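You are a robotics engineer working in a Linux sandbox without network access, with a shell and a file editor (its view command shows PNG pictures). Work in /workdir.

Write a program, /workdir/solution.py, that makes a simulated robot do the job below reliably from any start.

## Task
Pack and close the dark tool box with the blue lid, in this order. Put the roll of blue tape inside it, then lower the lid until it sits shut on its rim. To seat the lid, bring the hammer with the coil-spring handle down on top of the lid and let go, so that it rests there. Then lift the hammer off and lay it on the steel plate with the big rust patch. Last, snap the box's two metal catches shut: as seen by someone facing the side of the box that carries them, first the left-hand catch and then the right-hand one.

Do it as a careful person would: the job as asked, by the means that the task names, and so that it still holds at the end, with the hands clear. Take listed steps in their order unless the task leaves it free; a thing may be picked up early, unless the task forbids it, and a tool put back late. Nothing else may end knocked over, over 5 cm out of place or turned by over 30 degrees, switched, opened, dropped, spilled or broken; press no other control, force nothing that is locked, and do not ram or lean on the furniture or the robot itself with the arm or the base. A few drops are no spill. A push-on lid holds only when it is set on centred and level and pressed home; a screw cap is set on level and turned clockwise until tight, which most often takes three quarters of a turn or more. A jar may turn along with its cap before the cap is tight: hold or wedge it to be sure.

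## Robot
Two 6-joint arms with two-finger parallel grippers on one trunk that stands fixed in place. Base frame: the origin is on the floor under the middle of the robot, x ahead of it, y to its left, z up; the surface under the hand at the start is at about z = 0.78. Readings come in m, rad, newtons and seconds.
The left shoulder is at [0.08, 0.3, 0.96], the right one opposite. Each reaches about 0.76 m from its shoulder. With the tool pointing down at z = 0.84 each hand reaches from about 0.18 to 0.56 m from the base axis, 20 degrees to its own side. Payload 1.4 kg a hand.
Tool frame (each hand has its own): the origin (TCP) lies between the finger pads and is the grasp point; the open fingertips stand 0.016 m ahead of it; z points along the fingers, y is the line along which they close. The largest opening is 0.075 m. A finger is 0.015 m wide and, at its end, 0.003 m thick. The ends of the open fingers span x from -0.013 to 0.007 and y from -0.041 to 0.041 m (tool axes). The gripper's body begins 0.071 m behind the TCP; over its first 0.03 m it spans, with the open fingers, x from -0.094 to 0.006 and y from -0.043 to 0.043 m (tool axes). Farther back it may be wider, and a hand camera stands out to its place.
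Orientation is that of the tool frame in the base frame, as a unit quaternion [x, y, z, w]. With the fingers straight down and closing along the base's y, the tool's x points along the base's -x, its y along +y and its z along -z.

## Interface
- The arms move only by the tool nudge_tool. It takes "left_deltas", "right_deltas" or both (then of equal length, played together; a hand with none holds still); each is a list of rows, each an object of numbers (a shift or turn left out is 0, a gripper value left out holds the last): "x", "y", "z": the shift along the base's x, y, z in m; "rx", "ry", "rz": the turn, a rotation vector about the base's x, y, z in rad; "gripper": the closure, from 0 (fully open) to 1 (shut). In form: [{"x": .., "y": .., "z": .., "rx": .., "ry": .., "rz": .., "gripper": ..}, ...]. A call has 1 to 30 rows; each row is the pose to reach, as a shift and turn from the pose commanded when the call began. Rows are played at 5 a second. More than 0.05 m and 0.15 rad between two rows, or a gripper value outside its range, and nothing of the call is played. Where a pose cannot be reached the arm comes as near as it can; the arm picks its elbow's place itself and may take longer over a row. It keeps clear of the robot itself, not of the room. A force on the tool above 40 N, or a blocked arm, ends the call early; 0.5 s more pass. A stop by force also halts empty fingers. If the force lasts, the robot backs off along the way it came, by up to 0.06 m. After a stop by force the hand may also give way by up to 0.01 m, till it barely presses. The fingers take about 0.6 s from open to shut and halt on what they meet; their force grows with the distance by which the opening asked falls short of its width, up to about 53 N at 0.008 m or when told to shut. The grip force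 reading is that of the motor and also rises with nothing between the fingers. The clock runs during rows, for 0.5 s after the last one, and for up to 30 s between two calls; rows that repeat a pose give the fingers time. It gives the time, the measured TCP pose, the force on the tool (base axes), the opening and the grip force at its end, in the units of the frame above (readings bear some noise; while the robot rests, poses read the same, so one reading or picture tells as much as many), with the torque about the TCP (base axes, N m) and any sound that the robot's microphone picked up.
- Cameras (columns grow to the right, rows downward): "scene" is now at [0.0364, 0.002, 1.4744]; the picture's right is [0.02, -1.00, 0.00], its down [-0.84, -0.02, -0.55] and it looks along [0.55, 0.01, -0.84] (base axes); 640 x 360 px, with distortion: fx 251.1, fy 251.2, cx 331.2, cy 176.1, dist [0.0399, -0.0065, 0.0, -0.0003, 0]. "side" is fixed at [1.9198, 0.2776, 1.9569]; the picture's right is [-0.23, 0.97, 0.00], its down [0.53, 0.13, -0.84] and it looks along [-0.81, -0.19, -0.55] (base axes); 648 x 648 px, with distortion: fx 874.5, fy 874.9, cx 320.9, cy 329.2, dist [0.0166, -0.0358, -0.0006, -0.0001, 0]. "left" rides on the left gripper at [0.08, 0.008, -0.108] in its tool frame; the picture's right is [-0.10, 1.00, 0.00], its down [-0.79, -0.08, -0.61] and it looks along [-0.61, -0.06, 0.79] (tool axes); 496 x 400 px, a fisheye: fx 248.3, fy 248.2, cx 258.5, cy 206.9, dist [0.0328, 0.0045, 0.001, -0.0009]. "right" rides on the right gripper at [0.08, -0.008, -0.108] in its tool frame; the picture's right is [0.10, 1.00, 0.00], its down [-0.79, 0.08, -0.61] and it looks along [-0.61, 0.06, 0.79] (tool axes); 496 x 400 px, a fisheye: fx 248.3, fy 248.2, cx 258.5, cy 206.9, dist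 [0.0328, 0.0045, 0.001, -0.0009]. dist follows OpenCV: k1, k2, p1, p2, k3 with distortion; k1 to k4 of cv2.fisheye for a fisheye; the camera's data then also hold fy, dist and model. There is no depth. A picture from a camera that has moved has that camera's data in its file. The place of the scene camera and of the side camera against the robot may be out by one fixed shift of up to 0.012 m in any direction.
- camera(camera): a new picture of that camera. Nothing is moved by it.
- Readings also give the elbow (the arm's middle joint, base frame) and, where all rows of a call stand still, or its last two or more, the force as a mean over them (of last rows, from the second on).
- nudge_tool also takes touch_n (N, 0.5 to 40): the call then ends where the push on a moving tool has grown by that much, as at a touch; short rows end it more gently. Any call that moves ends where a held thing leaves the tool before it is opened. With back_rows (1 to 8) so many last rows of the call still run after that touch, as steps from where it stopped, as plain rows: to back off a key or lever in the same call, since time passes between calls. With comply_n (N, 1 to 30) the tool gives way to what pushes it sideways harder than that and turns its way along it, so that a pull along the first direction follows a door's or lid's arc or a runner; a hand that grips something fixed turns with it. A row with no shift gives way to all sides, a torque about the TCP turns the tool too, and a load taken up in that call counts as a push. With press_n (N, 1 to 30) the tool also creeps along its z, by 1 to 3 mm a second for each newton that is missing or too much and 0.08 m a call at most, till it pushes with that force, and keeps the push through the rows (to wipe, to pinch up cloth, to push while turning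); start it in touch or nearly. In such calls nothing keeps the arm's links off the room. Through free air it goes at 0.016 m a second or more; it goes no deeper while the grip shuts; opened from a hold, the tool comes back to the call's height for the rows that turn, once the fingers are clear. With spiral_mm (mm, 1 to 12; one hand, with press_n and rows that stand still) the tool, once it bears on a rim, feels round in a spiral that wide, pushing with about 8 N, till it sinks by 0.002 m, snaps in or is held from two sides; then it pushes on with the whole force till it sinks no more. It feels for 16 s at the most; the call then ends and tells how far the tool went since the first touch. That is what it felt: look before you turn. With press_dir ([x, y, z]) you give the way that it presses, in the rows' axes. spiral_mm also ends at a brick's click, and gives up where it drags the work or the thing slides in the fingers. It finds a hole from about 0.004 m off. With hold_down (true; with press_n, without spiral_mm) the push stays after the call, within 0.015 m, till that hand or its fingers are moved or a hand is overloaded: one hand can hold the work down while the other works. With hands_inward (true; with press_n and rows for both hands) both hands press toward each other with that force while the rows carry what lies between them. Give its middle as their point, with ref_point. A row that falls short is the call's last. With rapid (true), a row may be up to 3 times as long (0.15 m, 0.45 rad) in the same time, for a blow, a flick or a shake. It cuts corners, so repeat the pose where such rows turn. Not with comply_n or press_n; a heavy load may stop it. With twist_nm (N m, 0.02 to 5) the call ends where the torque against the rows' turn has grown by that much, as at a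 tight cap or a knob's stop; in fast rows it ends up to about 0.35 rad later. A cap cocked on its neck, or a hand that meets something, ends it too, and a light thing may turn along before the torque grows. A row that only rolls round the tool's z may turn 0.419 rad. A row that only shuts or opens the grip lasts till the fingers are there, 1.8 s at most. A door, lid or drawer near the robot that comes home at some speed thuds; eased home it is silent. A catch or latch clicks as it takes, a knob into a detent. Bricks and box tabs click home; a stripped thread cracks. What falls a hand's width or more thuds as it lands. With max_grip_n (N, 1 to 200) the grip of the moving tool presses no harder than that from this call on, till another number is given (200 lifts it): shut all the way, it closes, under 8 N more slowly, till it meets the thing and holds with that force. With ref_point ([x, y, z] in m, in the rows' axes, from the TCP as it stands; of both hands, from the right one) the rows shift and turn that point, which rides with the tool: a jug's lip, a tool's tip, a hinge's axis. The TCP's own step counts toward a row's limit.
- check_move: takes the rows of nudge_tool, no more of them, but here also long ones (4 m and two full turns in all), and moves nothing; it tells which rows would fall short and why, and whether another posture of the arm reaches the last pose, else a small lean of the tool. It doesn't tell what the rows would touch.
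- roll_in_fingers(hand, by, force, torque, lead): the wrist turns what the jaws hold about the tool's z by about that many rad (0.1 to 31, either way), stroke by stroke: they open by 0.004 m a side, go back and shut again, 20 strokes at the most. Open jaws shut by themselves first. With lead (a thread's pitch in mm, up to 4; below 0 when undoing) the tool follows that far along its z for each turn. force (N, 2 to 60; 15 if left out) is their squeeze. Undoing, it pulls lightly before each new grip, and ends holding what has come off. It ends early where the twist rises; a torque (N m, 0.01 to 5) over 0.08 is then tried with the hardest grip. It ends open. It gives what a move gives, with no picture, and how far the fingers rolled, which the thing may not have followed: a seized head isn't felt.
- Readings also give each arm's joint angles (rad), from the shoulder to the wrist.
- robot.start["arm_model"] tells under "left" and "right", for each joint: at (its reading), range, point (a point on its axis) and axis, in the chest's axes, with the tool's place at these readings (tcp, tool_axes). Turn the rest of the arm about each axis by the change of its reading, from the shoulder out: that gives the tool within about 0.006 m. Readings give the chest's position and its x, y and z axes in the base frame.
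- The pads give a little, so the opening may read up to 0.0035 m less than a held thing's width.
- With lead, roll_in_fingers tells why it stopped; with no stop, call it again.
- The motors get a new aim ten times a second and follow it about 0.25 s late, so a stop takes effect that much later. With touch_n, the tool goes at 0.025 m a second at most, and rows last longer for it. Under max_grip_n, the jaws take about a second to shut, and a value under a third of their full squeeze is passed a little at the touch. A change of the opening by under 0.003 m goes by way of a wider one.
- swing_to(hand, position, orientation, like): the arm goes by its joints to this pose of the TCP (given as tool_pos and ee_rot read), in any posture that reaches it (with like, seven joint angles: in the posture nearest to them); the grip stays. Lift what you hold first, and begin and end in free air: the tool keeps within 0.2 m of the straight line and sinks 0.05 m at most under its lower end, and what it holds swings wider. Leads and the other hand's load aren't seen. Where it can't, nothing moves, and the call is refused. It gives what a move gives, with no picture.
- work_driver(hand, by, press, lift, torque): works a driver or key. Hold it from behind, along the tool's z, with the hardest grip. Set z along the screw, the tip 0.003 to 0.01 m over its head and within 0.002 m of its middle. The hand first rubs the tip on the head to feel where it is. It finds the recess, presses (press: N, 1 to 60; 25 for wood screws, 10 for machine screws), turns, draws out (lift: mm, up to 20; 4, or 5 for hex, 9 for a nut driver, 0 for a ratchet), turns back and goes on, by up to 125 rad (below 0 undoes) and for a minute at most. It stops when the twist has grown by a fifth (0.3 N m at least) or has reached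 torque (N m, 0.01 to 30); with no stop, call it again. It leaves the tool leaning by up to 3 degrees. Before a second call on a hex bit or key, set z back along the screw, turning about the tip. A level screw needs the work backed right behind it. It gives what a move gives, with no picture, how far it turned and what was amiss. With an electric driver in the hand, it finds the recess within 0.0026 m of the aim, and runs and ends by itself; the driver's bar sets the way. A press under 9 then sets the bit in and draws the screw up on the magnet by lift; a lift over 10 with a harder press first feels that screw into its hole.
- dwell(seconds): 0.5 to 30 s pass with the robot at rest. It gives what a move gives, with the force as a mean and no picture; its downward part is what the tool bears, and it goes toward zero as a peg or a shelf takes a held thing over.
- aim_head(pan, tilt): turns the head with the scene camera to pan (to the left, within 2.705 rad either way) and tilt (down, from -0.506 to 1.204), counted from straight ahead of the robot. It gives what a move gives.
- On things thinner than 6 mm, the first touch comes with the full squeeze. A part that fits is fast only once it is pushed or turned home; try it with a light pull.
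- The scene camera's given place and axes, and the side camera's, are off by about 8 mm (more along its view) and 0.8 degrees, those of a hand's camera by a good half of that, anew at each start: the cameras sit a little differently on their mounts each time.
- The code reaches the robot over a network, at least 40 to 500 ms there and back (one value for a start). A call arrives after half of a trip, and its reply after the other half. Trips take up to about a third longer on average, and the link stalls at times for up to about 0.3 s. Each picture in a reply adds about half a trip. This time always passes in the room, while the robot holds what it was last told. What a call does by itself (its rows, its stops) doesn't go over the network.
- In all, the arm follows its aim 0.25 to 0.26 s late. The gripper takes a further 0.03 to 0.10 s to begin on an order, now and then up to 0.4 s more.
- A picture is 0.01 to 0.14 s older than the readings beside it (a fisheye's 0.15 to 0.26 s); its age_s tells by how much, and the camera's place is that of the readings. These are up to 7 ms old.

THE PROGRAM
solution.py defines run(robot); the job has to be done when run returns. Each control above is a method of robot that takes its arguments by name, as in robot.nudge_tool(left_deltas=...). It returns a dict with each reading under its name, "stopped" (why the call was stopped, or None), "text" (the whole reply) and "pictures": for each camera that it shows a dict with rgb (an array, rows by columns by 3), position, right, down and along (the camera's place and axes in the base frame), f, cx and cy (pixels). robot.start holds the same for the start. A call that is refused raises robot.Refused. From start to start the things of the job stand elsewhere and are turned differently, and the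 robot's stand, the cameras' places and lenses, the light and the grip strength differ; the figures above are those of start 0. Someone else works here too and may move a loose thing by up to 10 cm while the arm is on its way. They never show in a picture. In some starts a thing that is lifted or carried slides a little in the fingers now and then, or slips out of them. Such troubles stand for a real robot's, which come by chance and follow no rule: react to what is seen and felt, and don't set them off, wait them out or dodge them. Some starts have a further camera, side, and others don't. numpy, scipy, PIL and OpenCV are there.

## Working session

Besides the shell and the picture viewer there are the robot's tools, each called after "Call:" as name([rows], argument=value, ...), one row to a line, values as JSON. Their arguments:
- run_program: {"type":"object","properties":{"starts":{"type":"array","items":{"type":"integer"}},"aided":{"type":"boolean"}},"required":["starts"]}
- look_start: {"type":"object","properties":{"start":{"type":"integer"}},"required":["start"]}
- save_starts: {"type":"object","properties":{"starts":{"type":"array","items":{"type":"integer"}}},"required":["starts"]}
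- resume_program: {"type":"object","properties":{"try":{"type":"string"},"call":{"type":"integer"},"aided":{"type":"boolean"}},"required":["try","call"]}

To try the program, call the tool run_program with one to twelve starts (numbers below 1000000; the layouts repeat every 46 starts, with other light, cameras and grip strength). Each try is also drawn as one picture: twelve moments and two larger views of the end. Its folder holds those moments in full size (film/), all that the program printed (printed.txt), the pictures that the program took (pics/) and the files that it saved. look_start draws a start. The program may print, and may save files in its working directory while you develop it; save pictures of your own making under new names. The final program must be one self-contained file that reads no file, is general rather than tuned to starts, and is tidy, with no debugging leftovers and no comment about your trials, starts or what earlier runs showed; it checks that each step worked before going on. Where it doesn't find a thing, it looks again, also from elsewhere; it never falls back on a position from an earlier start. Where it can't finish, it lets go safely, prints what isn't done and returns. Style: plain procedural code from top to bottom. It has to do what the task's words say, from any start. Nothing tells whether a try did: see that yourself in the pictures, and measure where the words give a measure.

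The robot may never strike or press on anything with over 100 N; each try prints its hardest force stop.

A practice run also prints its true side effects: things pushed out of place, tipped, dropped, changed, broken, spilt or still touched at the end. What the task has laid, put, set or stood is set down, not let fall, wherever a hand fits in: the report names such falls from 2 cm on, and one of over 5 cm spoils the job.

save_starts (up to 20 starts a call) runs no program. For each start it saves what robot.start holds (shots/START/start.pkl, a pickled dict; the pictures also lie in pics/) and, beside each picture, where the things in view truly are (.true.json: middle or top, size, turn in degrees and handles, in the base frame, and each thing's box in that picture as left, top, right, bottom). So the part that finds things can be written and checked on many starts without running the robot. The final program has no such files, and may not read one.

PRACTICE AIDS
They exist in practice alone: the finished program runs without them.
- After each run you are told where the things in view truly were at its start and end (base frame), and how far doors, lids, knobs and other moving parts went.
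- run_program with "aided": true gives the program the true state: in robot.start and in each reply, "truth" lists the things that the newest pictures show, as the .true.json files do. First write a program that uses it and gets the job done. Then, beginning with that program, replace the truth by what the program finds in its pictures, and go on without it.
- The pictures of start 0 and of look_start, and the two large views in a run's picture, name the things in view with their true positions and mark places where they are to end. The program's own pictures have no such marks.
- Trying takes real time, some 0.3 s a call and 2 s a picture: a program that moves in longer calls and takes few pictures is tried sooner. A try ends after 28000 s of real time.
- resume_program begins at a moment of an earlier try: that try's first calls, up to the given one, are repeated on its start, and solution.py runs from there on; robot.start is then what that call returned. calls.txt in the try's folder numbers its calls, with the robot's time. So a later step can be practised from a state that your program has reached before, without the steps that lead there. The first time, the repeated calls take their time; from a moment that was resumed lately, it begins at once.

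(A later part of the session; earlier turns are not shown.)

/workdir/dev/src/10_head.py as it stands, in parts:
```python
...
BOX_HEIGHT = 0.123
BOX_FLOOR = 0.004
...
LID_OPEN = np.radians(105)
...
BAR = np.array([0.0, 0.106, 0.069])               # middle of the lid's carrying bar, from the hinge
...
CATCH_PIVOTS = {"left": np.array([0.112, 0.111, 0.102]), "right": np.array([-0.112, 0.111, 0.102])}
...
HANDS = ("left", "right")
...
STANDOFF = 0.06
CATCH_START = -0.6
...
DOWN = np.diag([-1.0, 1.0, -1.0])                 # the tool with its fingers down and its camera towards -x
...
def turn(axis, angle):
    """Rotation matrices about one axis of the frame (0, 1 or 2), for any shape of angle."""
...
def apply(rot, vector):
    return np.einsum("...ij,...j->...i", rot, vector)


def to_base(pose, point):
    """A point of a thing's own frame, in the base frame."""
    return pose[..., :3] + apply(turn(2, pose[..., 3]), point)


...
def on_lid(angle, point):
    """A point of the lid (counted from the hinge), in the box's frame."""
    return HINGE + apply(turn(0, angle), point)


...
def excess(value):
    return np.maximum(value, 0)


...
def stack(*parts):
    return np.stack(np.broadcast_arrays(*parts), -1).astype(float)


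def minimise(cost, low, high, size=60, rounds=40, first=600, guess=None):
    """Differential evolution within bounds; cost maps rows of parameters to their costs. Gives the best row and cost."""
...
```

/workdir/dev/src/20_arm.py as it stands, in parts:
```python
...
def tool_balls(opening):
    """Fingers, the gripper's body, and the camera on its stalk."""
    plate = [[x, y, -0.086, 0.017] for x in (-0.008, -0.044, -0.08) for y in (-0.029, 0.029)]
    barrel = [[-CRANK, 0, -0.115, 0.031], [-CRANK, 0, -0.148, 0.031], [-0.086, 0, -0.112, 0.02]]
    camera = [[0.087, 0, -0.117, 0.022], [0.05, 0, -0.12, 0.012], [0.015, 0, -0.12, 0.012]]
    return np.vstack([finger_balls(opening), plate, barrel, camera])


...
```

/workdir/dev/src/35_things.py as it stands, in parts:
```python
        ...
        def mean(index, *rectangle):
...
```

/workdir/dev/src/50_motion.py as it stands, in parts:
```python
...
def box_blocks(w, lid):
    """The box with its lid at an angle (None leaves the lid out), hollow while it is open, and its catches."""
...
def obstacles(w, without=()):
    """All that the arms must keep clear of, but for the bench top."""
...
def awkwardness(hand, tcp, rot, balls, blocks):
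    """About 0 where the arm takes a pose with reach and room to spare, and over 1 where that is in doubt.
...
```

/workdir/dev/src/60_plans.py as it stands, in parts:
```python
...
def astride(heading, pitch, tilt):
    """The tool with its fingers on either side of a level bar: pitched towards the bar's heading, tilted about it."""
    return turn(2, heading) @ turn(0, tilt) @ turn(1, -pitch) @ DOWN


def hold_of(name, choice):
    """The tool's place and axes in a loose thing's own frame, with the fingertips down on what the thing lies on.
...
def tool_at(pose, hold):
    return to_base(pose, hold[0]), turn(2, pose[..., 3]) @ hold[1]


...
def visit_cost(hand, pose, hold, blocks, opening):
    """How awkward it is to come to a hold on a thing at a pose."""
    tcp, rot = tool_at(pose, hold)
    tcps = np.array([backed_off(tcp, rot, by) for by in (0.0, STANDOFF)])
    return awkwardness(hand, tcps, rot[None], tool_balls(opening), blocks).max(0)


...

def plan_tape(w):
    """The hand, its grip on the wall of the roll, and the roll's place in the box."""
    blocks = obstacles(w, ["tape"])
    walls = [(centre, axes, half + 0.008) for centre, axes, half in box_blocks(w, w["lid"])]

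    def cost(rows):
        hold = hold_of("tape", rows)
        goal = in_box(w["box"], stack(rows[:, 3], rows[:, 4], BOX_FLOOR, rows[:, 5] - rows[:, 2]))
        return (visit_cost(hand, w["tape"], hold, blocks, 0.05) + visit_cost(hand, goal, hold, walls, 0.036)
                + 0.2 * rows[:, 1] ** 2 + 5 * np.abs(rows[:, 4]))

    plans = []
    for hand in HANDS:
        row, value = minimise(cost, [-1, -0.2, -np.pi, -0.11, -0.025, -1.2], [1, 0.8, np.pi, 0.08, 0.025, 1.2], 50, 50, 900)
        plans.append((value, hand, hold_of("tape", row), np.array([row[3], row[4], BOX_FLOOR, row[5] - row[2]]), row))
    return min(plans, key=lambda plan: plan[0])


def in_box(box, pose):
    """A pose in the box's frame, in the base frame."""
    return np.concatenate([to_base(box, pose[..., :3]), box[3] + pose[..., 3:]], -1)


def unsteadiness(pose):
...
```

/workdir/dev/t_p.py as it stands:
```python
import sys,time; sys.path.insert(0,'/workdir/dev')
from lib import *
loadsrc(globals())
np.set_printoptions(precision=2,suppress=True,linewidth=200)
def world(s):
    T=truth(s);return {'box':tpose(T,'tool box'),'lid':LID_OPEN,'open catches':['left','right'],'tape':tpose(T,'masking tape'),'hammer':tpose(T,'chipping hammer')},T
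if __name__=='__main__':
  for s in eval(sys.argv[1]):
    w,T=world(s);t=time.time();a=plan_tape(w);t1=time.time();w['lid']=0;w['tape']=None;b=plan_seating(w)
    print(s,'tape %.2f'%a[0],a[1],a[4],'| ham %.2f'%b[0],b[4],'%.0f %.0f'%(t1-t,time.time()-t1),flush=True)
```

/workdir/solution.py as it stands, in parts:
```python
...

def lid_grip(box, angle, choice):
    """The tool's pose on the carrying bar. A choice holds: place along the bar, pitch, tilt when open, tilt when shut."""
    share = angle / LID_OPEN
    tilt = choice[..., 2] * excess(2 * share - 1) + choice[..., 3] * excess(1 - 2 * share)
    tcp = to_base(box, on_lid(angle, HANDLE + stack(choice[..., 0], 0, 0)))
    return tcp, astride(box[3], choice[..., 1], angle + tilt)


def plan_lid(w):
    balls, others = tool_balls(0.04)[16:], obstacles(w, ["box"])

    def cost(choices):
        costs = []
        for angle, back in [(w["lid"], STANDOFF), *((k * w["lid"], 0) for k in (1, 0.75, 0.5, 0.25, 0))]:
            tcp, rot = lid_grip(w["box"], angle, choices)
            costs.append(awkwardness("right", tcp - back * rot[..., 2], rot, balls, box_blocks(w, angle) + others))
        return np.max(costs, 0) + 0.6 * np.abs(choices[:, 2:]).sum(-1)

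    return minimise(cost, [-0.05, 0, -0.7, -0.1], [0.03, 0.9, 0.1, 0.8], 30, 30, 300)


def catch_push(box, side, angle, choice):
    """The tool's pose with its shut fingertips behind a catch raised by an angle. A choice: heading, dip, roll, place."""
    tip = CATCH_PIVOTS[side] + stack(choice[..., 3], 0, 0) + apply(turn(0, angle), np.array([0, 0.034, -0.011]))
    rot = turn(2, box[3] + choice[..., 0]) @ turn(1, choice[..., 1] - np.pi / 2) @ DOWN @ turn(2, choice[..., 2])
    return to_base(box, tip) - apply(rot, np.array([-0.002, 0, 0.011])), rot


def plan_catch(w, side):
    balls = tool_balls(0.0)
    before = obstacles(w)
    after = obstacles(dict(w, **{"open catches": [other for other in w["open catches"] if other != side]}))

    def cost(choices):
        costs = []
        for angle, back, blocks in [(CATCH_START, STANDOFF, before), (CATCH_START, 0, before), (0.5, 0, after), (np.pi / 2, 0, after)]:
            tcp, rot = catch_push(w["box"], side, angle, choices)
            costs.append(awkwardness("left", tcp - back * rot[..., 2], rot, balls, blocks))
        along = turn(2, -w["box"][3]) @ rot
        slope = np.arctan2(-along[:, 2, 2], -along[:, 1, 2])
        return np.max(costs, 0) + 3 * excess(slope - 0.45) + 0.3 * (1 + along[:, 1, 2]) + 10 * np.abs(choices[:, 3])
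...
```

```bash
cd /workdir; python3 - <<'E'
p='/workdir/dev/src/60_plans.py';s=open(p).read()
i=s.index("def plan_tape");j=s.index("def in_box")
s=s[:i]+'''def plan_tape(w):
    """The hand, its grip on the wall of the roll, and the roll's place in the box."""
    blocks = obstacles(w, ["tape"])
    walls = [(centre, axes, half + 0.005) for centre, axes, half in box_blocks(w, w["lid"])]

    def place(rows):
        return stack(rows[..., 3], rows[..., 4], BOX_FLOOR, rows[..., 5] - rows[..., 2])

    def cost(rows):
        hold = hold_of("tape", rows)
        tcp, rot = tool_at(in_box(w["box"], place(rows)), hold)
        way = tcp + np.array([0, 0.06, BOX_HEIGHT])[:, None, None] * Z
        return (visit_cost(hand, w["tape"], hold, blocks, 0.05) + 0.2 * rows[:, 1] ** 2 + 5 * np.abs(rows[:, 4])
                + awkwardness(hand, way, rot[None], tool_balls(0.036), walls).max(0))

    plans = []
    for hand, side in itertools.product(HANDS, (-1, 1)):
        row, value = minimise(cost, [side, -0.45, -3.6, -0.12, -0.025, -2.4], [side, 0.8, 3.6, 0.1, 0.025, 2.4], 60, 60, 1800)
        plans.append((value, hand, hold_of("tape", row), place(row), row))
    return min(plans, key=lambda plan: plan[0])


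'''+s[j:]
s+='''

def lid_grip(box, angle, choice):
    """The tool's pose on the lid's bar. A choice holds the place along it, pitch, and tilt when open, ajar and shut."""
    shares = [np.interp(angle, [0, 0.7, LID_AJAR, LID_OPEN], knots) for knots in ([0, 0, 0, 1], [0, 0, 1, 0], [1, 0, 0, 0])]
    tcp = to_base(box, on_lid(angle, BAR + stack(choice[..., 0], 0, 0)))
    return tcp, astride(box[3], choice[..., 1], angle + choice[..., 2:] @ shares)


def plan_lid(w):
    """The right hand's grip on the bar, for the whole way down."""
    balls, others = tool_balls(0.045)[16:], obstacles(w, ["box"])
    stations = [(w["lid"], STANDOFF), (w["lid"], 0), (LID_AJAR, 0), (1.05, 0), (0.7, 0), (0.35, 0), (0, 0)]

    def cost(choices):
        costs = []
        for angle, back in stations:
            tcp, rot = lid_grip(w["box"], angle, choices)
            costs.append(awkwardness("right", tcp - back * rot[..., 2], rot, balls, box_blocks(w, angle) + others))
        return np.max(costs, 0) + np.mean(costs, 0) + choices[:, 2:] ** 2 @ [0.8, 5, 2]

    return minimise(cost, [-0.045, 0, -0.8, -0.4, -0.1], [0.03, 0.85, 0.1, 0.2, 0.8], 40, 35, 300)


def catch_push(box, side, raised, choice):
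    """The tool's pose with a fingertip behind a catch that is raised by an angle.

    A choice holds the fingertip's y in the tool, its place along the catch, and heading, dip and roll at first and last.
    """
    share = np.clip((raised - CATCH_START) / (np.pi / 2 - CATCH_START), 0, 1)
    heading, dip, roll = (choice[..., 2:5] + share * choice[..., 5:8]).T
    rot = turn(2, box[3] + heading) @ turn(1, dip - np.pi / 2) @ DOWN @ turn(2, roll)
    tip = CATCH_PIVOTS[side] + stack(choice[..., 1], 0, 0) + apply(turn(0, raised), np.array([0, 0.032, -0.011]))
    return to_base(box, tip) - apply(rot, stack(-0.002, choice[..., 0], 0.011)), rot


def plan_catch(w, side):
    """How the left hand flips a catch up: with shut fingers, or with one open finger where it must keep off the wall."""
    before = obstacles(w)
    after = obstacles({**w, "open catches": [other for other in w["open catches"] if other != side]})
    stations = [(CATCH_START, STANDOFF, before), (CATCH_START, 0, before), (0.4, 0, after), (1.4, 0, after)]

    def cost(choices):
        costs = []
        for raised, back, blocks in stations:
            tcp, rot = catch_push(w["box"], side, raised, choices)
            costs.append(awkwardness("left", tcp - back * rot[..., 2], rot, tool_balls(2 * abs(finger)), blocks))
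        steep = np.arctan2(np.tan(choices[:, 3]), -np.sin(choices[:, 2]))
        return (np.max(costs, 0) + 2 * excess(steep - 0.45) + 0.3 * (1 + np.sin(choices[:, 2])) + 20 * np.abs(choices[:, 1])
                + 0.5 * np.sum(choices[:, 5:] ** 2, -1) + 10 * abs(finger))

    plans = []
    for finger in (0.0, 0.036, -0.036):
        if not plans or plans[0][1] > 0.9:
            low, high = [finger, -0.012, -1.7, -0.1, -2.0, -0.3, -0.3, -0.8], [finger, 0.0, 0.0, 0.7, 2.0, 0.3, 0.3, 0.8]
            plans.append(minimise(cost, low, high, 50, 60, 1200))
    return min(plans, key=lambda plan: plan[1])
'''
open(p,'w').write(s)
E
sed -i 's/^LID_OPEN = .*/LID_OPEN, LID_AJAR = np.radians([105, 84])/' dev/src/10_head.py
cat > dev/t_p2.py <<'E'
import sys; sys.path.insert(0,'/workdir/dev')
from t_p import *
for s in eval(sys.argv[1]):
    w,T=world(s);a=plan_tape(w);w['tape']=None;l=plan_lid(w);w['lid']=0;w['hammer']=None;b=plan_catch(w,'left');w['open catches']=['right'];c=plan_catch(w,'right')
    print(s,'tape %.2f'%a[0],a[1][0],a[4],*['| %.2f %s'%(x[1],x[0]) for x in (l,b)],'| %.2f'%c[1],c[0][2:5],flush=True)
E
L="0,2,3,13,16,19,21,29,30,31,35,36,40,43,45,8"; (python3 dev/t_p2.py "[$L][::2]" > /tmp/a.txt &  python3 dev/t_p2.py "[$L][1::2]" > /tmp/b.txt; wait); sort -n /tmp/a.txt /tmp/b.txt | sed 's/  */ /g'
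```

```text
0 tape 0.45 r [ 1. 0.54 -0.58 -0.01 -0.02 0.03] | 0.15 [-0.04 0.6 -0.21 -0. 0.04] | 0.16 [ 0. 0. -1.2 0.26 1.57 0.01 0. 0. ] | 0.13 [-1.34 0.35 -1.57]
2 tape 0.92 r [ 1. 0.8 -2.86 -0. -0. 0.24] | 0.35 [-0.04 0.7 -0.15 -0. 0.17] | 1.35 [ 0. -0.01 -0.76 0.11 1.47 0. -0. 0. ] | 0.14 [-1.16 0.31 -1.57]
3 tape 0.83 r [ 1. 0.76 -2.13 -0.01 -0. 0.71] | 0.18 [-0.04 0.64 -0.2 -0. 0.04] | 0.16 [ 0. 0. -1.2 0.29 1.57 0. 0. -0. ] | 0.13 [-1.34 0.35 -1.57]
8 tape 0.46 l [-1. 0.56 1.04 -0.02 0.01 -0.65] | 0.21 [-0.04 0.64 -0.17 -0. 0.09] | 0.17 [ 0. -0. -1.07 0.28 1.57 -0. 0. -0. ] | 0.13 [-1.34 0.35 -1.57]
13 tape 0.43 r [-1. 0.53 -3.09 -0.02 0.01 -0.14] | 0.21 [-0.04 0.66 -0.16 0. 0.08] | 0.21 [ 0. -0. -0.98 0.26 1.57 0. -0. -0. ] | 0.13 [-1.33 0.35 -1.57]
16 tape 0.27 r [ 1. -0.2 -1.96 -0.12 -0. -0.36] | 1.19 [ 0.02 0.76 -0.75 0. 0. ] | 0.16 [ 0. 0. -1.37 0.28 1.57 -0. 0. -0. ] | 0.13 [-1.34 0.35 -1.57]
19 tape 1.82 r [-1. 0.39 3.39 -0.12 -0. -0.1 ] | 1.41 [-0.04 0.82 -0.13 0.01 0.01] | 0.20 [ 0. -0. -1. 0.26 1.57 0. 0. -0. ] | 0.13 [-1.34 0.35 -1.57]
21 tape 0.27 r [-1. -0.12 1.43 -0.1 0.01 0.31] | 0.52 [ 0.02 0.77 -0.46 -0.01 0.01] | 0.14 [ 0. -0. -1.23 0.32 -1.57 0. -0. -0. ] | 0.13 [-1.34 0.35 -1.57]
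29 tape 0.69 l [ 1. 0.75 -0.4 -0.02 -0. 0.68] | 1.19 [-0.04 0.74 -0.18 0. 0.6 ] | 3.43 [ 0. -0.01 -0.4 0.13 0.48 -0.02 -0. -0. ] | 0.21 [-0.85 0.25 -1.57]
30 tape 0.65 r [ 1. 0.71 -0.25 -0.01 -0.01 0.23] | 0.27 [-0.04 0.67 -0.17 0. 0.13] | 0.30 [ 0. 0. -0.94 0.16 1.36 -0. 0. 0. ] | 0.13 [-1.27 0.34 -1.57]
31 tape 0.61 l [-1. 0.68 -1.17 -0.02 0. -0.7 ] | 0.47 [-0.04 0.72 -0.17 -0. 0.26] | 0.33 [ 0. -0. -0.91 0.15 1.38 0. -0. 0. ] | 0.14 [-1.18 0.34 -1.57]
35 tape 0.35 r [ 1. -0.03 -0.56 -0.08 -0.01 -0.23] | 0.48 [-0. 0.77 -0.45 -0. 0.01] | 0.13 [ 0. 0. -1.33 0.35 -1.57 -0. -0. -0. ] | 0.13 [-1.34 0.35 -1.57]
36 tape 0.39 r [-1. 0.49 1.9 -0.02 0.01 -0.02] | 0.46 [-0.02 0.79 -0.21 0.01 0. ] | 0.19 [ 0. -0. -1.07 0.27 1.57 -0. 0. -0. ] | 0.13 [-1.34 0.35 -1.57]
40 tape 0.42 r [ 1. 0.49 -2.19 -0.02 -0.02 0.64] | 1.40 [-0.03 0.81 -0.23 0.02 0. ] | 0.19 [ 0. -0. -1.12 0.26 1.57 0. 0. -0. ] | 0.13 [-1.34 0.35 -1.57]
43 tape 0.54 r [ 1. 0.66 -2.76 -0.02 -0.01 0.69] | 0.35 [-0.04 0.74 -0.12 0. 0.09] | 0.60 [ 0. -0.01 -0.83 0.13 1.43 0. -0. 0. ] | 0.13 [-1.29 0.34 -1.57]
45 tape 0.30 l [ 1. 0.11 -0.25 -0.07 -0.01 -0.24] | 0.26 [-0.04 0.64 -0.2 -0. 0.15] | 0.16 [ 0. 0. -1.07 0.29 -1.57 0. -0. 0. ] | 0.13 [-1.34 0.35 -1.57]
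```

```bash
cd /workdir && ls dev dev/src runs && cat dev/build.sh && cat dev/src/10_head.py dev/src/20_arm.py
```

```text
dev:
build.sh
devwrap.py
exp1.py
exp2.py
exp3.py
exp_common.py
lib.py
m0.png
m1.png
mont.py
showlog.py
src
summ.py
t_arm.py
t_box.py
t_c.py
t_find.py
t_geo.py
t_h.py
t_lid.py
t_p.py
t_p2.py
t_v.py
viz.py

dev/src:
10_head.py
20_arm.py
30_pictures.py
35_things.py
50_motion.py
60_plans.py

runs:
004_start19
005_start19
006_start8
007_start20
008_start20
009_start20
#!/bin/bash
# build.sh [extra files...]
cd /workdir; cat dev/src/*.py "$@" > solution.py; python3 -m py_compile solution.py
"""Pack the tool box, shut its lid, seat the lid with the hammer, lay the hammer on the rusty plate, snap the catches.

A thing's pose is (x, y, z, yaw) in the base frame, z being the height of what it stands on. The box's own x runs along
its length, away from the robot, and its y points to the side with the catches. All that is known of the room is kept
in one dict, `w`.
"""
import itertools

import cv2
import numpy as np
from scipy.spatial import ConvexHull
from scipy.spatial.transform import Rotation

# The things of the job, in m and rad.
BENCH = 0.78
BOX_HALF = np.array([0.199, 0.102])
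BOX_HEIGHT = 0.123
BOX_FLOOR = 0.004
HINGE = np.array([0.0, -0.106, 0.124])
LID_OPEN, LID_AJAR = np.radians([105, 84])
LID_HEIGHT, LID_BEVEL = 0.054, 0.006
BAR = np.array([0.0, 0.106, 0.069])               # middle of the lid's carrying bar, from the hinge
BAR_HALF = np.array([0.07, 0.011])
CATCH_PIVOTS = {"left": np.array([0.112, 0.111, 0.102]), "right": np.array([-0.112, 0.111, 0.102])}
CATCH_LENGTH, CATCH_WIDTH = 0.046, 0.04
TAPE_OUTER, TAPE_CORE, TAPE_INNER, TAPE_HEIGHT = 0.056, 0.041, 0.038, 0.025
HEAD_AT, HEAD_HALF, HEAD_RADIUS = 0.133, 0.066, 0.009    # along the hammer from its middle, towards the head
COIL_FROM, COIL_TO, COIL_RADIUS = -0.142, -0.008, 0.0145
SHAFT_RADIUS, SHAFT_HEIGHT, HAMMER_SLOPE = 0.005, 0.012, 0.03
BALANCE_AT = 0.036
PLATE_HALF, PLATE_HEIGHT = np.array([0.08, 0.06]), 0.008

# The robot.
HANDS = ("left", "right")
ARM_ROOT = {"left": np.array([0.06, 0.3, 0.96]), "right": np.array([0.06, -0.3, 0.96])}
STAND, STAND_HALF = np.array([0.04, 0, 0.85]), np.array([0.12, 0.42, 0.042])
ROOT_OFFSET, UPPER_ARM, FOREARM, FOREARM_KINK, WRIST_LINK, PALM, CRANK = 0.02, 0.264, 0.2523, 0.24, 0.074, 0.1663, 0.044
JOINT_LOW = np.array([-2.5, -1.53, 0.0, -1.536, -1.53, -2.06])
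JOINT_HIGH = np.array([2.5, 2.05, 3.05, 1.536, 1.53, 2.06])
FULL_OPENING = 0.075
FINGERTIP = 0.016
CAMERA = np.array([0.087, 0, -0.117])
HOLD_LOW, HOLD_HIGH = [-1, -0.3, -0.6, 0.005], [1, 0.85, 0.6, 0.07]
STANDOFF = 0.06
CATCH_START = -0.6
FINGER_CORNERS = [(0.005, 0.001, 0.016), (-0.01, 0.001, 0.016), (0.005, 0.0, -0.07), (0.005, 0.026, -0.066),
                  (-0.09, 0.0, -0.066), (-0.09, 0.024, -0.066)]

X, Y, Z = np.eye(3)
DOWN = np.diag([-1.0, 1.0, -1.0])                 # the tool with its fingers down and its camera towards -x


class Unfinished(Exception):
    """A step can't be done."""


# ---------------------------------------------------------------- geometry

def turn(axis, angle):
    """Rotation matrices about one axis of the frame (0, 1 or 2), for any shape of angle."""
    angle = np.asarray(angle, float)
    i, j = (axis + 1) % 3, (axis + 2) % 3
    rot = np.zeros(angle.shape + (3, 3))
    rot[..., axis, axis] = 1
    rot[..., i, i] = rot[..., j, j] = np.cos(angle)
    rot[..., j, i] = np.sin(angle)
    rot[..., i, j] = -np.sin(angle)
    return rot


def apply(rot, vector):
    return np.einsum("...ij,...j->...i", rot, vector)


def to_base(pose, point):
    """A point of a thing's own frame, in the base frame."""
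    return pose[..., :3] + apply(turn(2, pose[..., 3]), point)


def to_own(pose, point):
    return apply(turn(2, -pose[..., 3]), point - pose[..., :3])


def on_lid(angle, point):
    """A point of the lid (counted from the hinge), in the box's frame."""
    return HINGE + apply(turn(0, angle), point)


def length(vector):
    return np.sqrt(np.einsum("...i,...i->...", vector, vector))


def unit(vector):
    return vector / (length(vector)[..., None] + 1e-12)


def excess(value):
    return np.maximum(value, 0)


def wrap(angle):
    return (angle + np.pi) % (2 * np.pi) - np.pi


def stack(*parts):
    return np.stack(np.broadcast_arrays(*parts), -1).astype(float)


def minimise(cost, low, high, size=60, rounds=40, first=600, guess=None):
    """Differential evolution within bounds; cost maps rows of parameters to their costs. Gives the best row and cost."""
    rng = np.random.default_rng(0)
    low, high = np.asarray(low, float), np.asarray(high, float)
    rows = rng.uniform(low, high, (first, len(low)))
    if guess is not None:
        rows[0] = np.clip(guess, low, high)
    costs = np.concatenate([cost(rows[i:i + 300]) for i in range(0, first, 300)])
    keep = np.argsort(costs)[:size]
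    rows, costs = rows[keep], costs[keep]
    for _ in range(rounds):
        leaders = np.argsort(costs)[rng.integers(0, max(size // 6, 2), size)]
        step = rng.uniform(0.35, 0.85, (size, 1))
        trial = rows + step * (rows[leaders] - rows + rows[rng.permutation(size)] - rows[rng.permutation(size)])
        trial = np.clip(np.where(rng.random(rows.shape) < 0.9, trial, rows), low, high)
        new = cost(trial)
        better = new < costs
        rows[better], costs[better] = trial[better], new[better]
    return rows[costs.argmin()], costs.min()


# ---------------------------------------------------------------- the arms

def arm_frames(hand, q):
    """Places of the joints and pose of the tool for joint angles q, which are counted alike for both arms."""
    out = stack(np.cos(q[..., 0]), np.sin(q[..., 0]), 0)
    side = stack(-np.sin(q[..., 0]), np.cos(q[..., 0]), 0)

    def heading(angle):
        return np.sin(angle)[..., None] * out + np.cos(angle)[..., None] * Z

    pitch = np.cumsum(q[..., 1:4], -1)
    shoulder = ARM_ROOT[hand] + ROOT_OFFSET * out
    elbow = shoulder + UPPER_ARM * heading(pitch[..., 0])
    knuckle = elbow + FOREARM * heading(pitch[..., 1] - FOREARM_KINK)
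    wrist = knuckle + WRIST_LINK * heading(pitch[..., 2])
    outer = heading(pitch[..., 2] - np.pi / 2)
    along = np.cos(q[..., 4:5]) * heading(pitch[..., 2]) + np.sin(q[..., 4:5]) * side
    rot = np.stack([-outer, np.cross(outer, along), along], -1) @ turn(2, q[..., 5])
    tcp = wrist + apply(rot, np.array([CRANK, 0, PALM]))
    return {"shoulder": shoulder, "elbow": elbow, "crest": elbow + 0.06 * heading(pitch[..., 1] - np.pi / 2),
            "knuckle": knuckle, "wrist": wrist, "motor": wrist + 0.065 * outer, "tcp": tcp, "rot": rot}


def joint_angles(hand, tcp, rot):
    """Joint angles for poses of the tool, and the reach that the arm has to spare there (below 0: too far)."""
    wrist = tcp - apply(rot, np.array([CRANK, 0, PALM])) - ARM_ROOT[hand]
    swing = np.arctan2(wrist[..., 1], wrist[..., 0])
    local = turn(2, -swing) @ rot
    yaw = np.arcsin(np.clip(local[..., 1, 2], -1, 1))
    pitch = np.arctan2(local[..., 0, 2], local[..., 2, 2]) % (2 * np.pi)
    inner = stack(np.cos(pitch), 0, -np.sin(pitch))
    roll = np.arctan2(-np.sum(local[..., 1] * inner, -1), np.sum(local[..., 0] * inner, -1))
    out = np.hypot(wrist[..., 0], wrist[..., 1]) - ROOT_OFFSET - WRIST_LINK * np.sin(pitch)
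    up = wrist[..., 2] - WRIST_LINK * np.cos(pitch)
    span = np.hypot(out, up)
    bend = np.arccos(np.clip((span ** 2 - UPPER_ARM ** 2 - FOREARM ** 2) / (2 * UPPER_ARM * FOREARM), -1, 1))
    lift = np.arctan2(out, up) - np.arctan2(FOREARM * np.sin(bend), UPPER_ARM + FOREARM * np.cos(bend))
    elbow = bend + FOREARM_KINK
    return stack(swing, lift, elbow, pitch - lift - elbow, yaw, roll), UPPER_ARM + FOREARM - span


def finger_balls(opening):
    """The two fingers as balls (x, y, z, radius) in the tool's frame."""
    one = np.array([[-0.003, 0.001, 0.009, 0.007], [-0.008, 0.002, -0.007, 0.010], [-0.004, 0.006, -0.03, 0.011],
                    [-0.028, 0.003, -0.028, 0.009], [-0.005, 0.011, -0.058, 0.013], [-0.033, 0.011, -0.056, 0.013],
                    [-0.058, 0.010, -0.058, 0.012], [-0.086, 0.011, -0.067, 0.012]]) + [0, opening / 2, 0, 0]
    return np.vstack([one, one * [1, -1, 1, 1]])


def tool_balls(opening):
    """Fingers, the gripper's body, and the camera on its stalk."""
    plate = [[x, y, -0.086, 0.017] for x in (-0.008, -0.044, -0.08) for y in (-0.029, 0.029)]
    barrel = [[-CRANK, 0, -0.115, 0.031], [-CRANK, 0, -0.148, 0.031], [-0.086, 0, -0.112, 0.02]]
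    camera = [[0.087, 0, -0.117, 0.022], [0.05, 0, -0.12, 0.012], [0.015, 0, -0.12, 0.012]]
    return np.vstack([finger_balls(opening), plate, barrel, camera])


def arm_balls(hand, q, balls):
    """Centres and radii of the whole arm as balls: first those that ride with the tool, then the links."""
    f = arm_frames(hand, q)
    tool = f["tcp"][..., None, :] + balls[:, :3] @ np.swapaxes(f["rot"], -1, -2)
    links = [f["wrist"], f["motor"], f["knuckle"], f["elbow"], f["crest"]]
    links += [f["crest"] + k * (f["knuckle"] - f["crest"]) for k in (0.2, 0.4, 0.6, 0.8)]
    links += [f["shoulder"] + k * (f["elbow"] - f["shoulder"]) for k in (0.4, 0.6, 0.8)]
    radii = np.r_[balls[:, 3], 0.038, 0.046, 0.042, 0.046, [0.04] * 8]
    return np.concatenate([tool, np.stack(links, -2)], -2), radii


def tool_pose(w, hand):
    reading = w["reading"]
    return np.array(reading[hand + "_tool_pos"]), Rotation.from_quat(reading[hand + "_ee_rot"]).as_matrix()


def joints_now(w, hand):
    swing, lift, _, elbow, pitch, yaw, roll = w["reading"][hand + "_joint angles"]
    mirror = -1 if hand == "left" else 1
    return np.array([mirror * swing, lift, elbow, pitch, mirror * (np.pi / 2 - yaw), mirror * roll])


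def opening_now(w, hand):
    return w["reading"][hand + "_width"]
```

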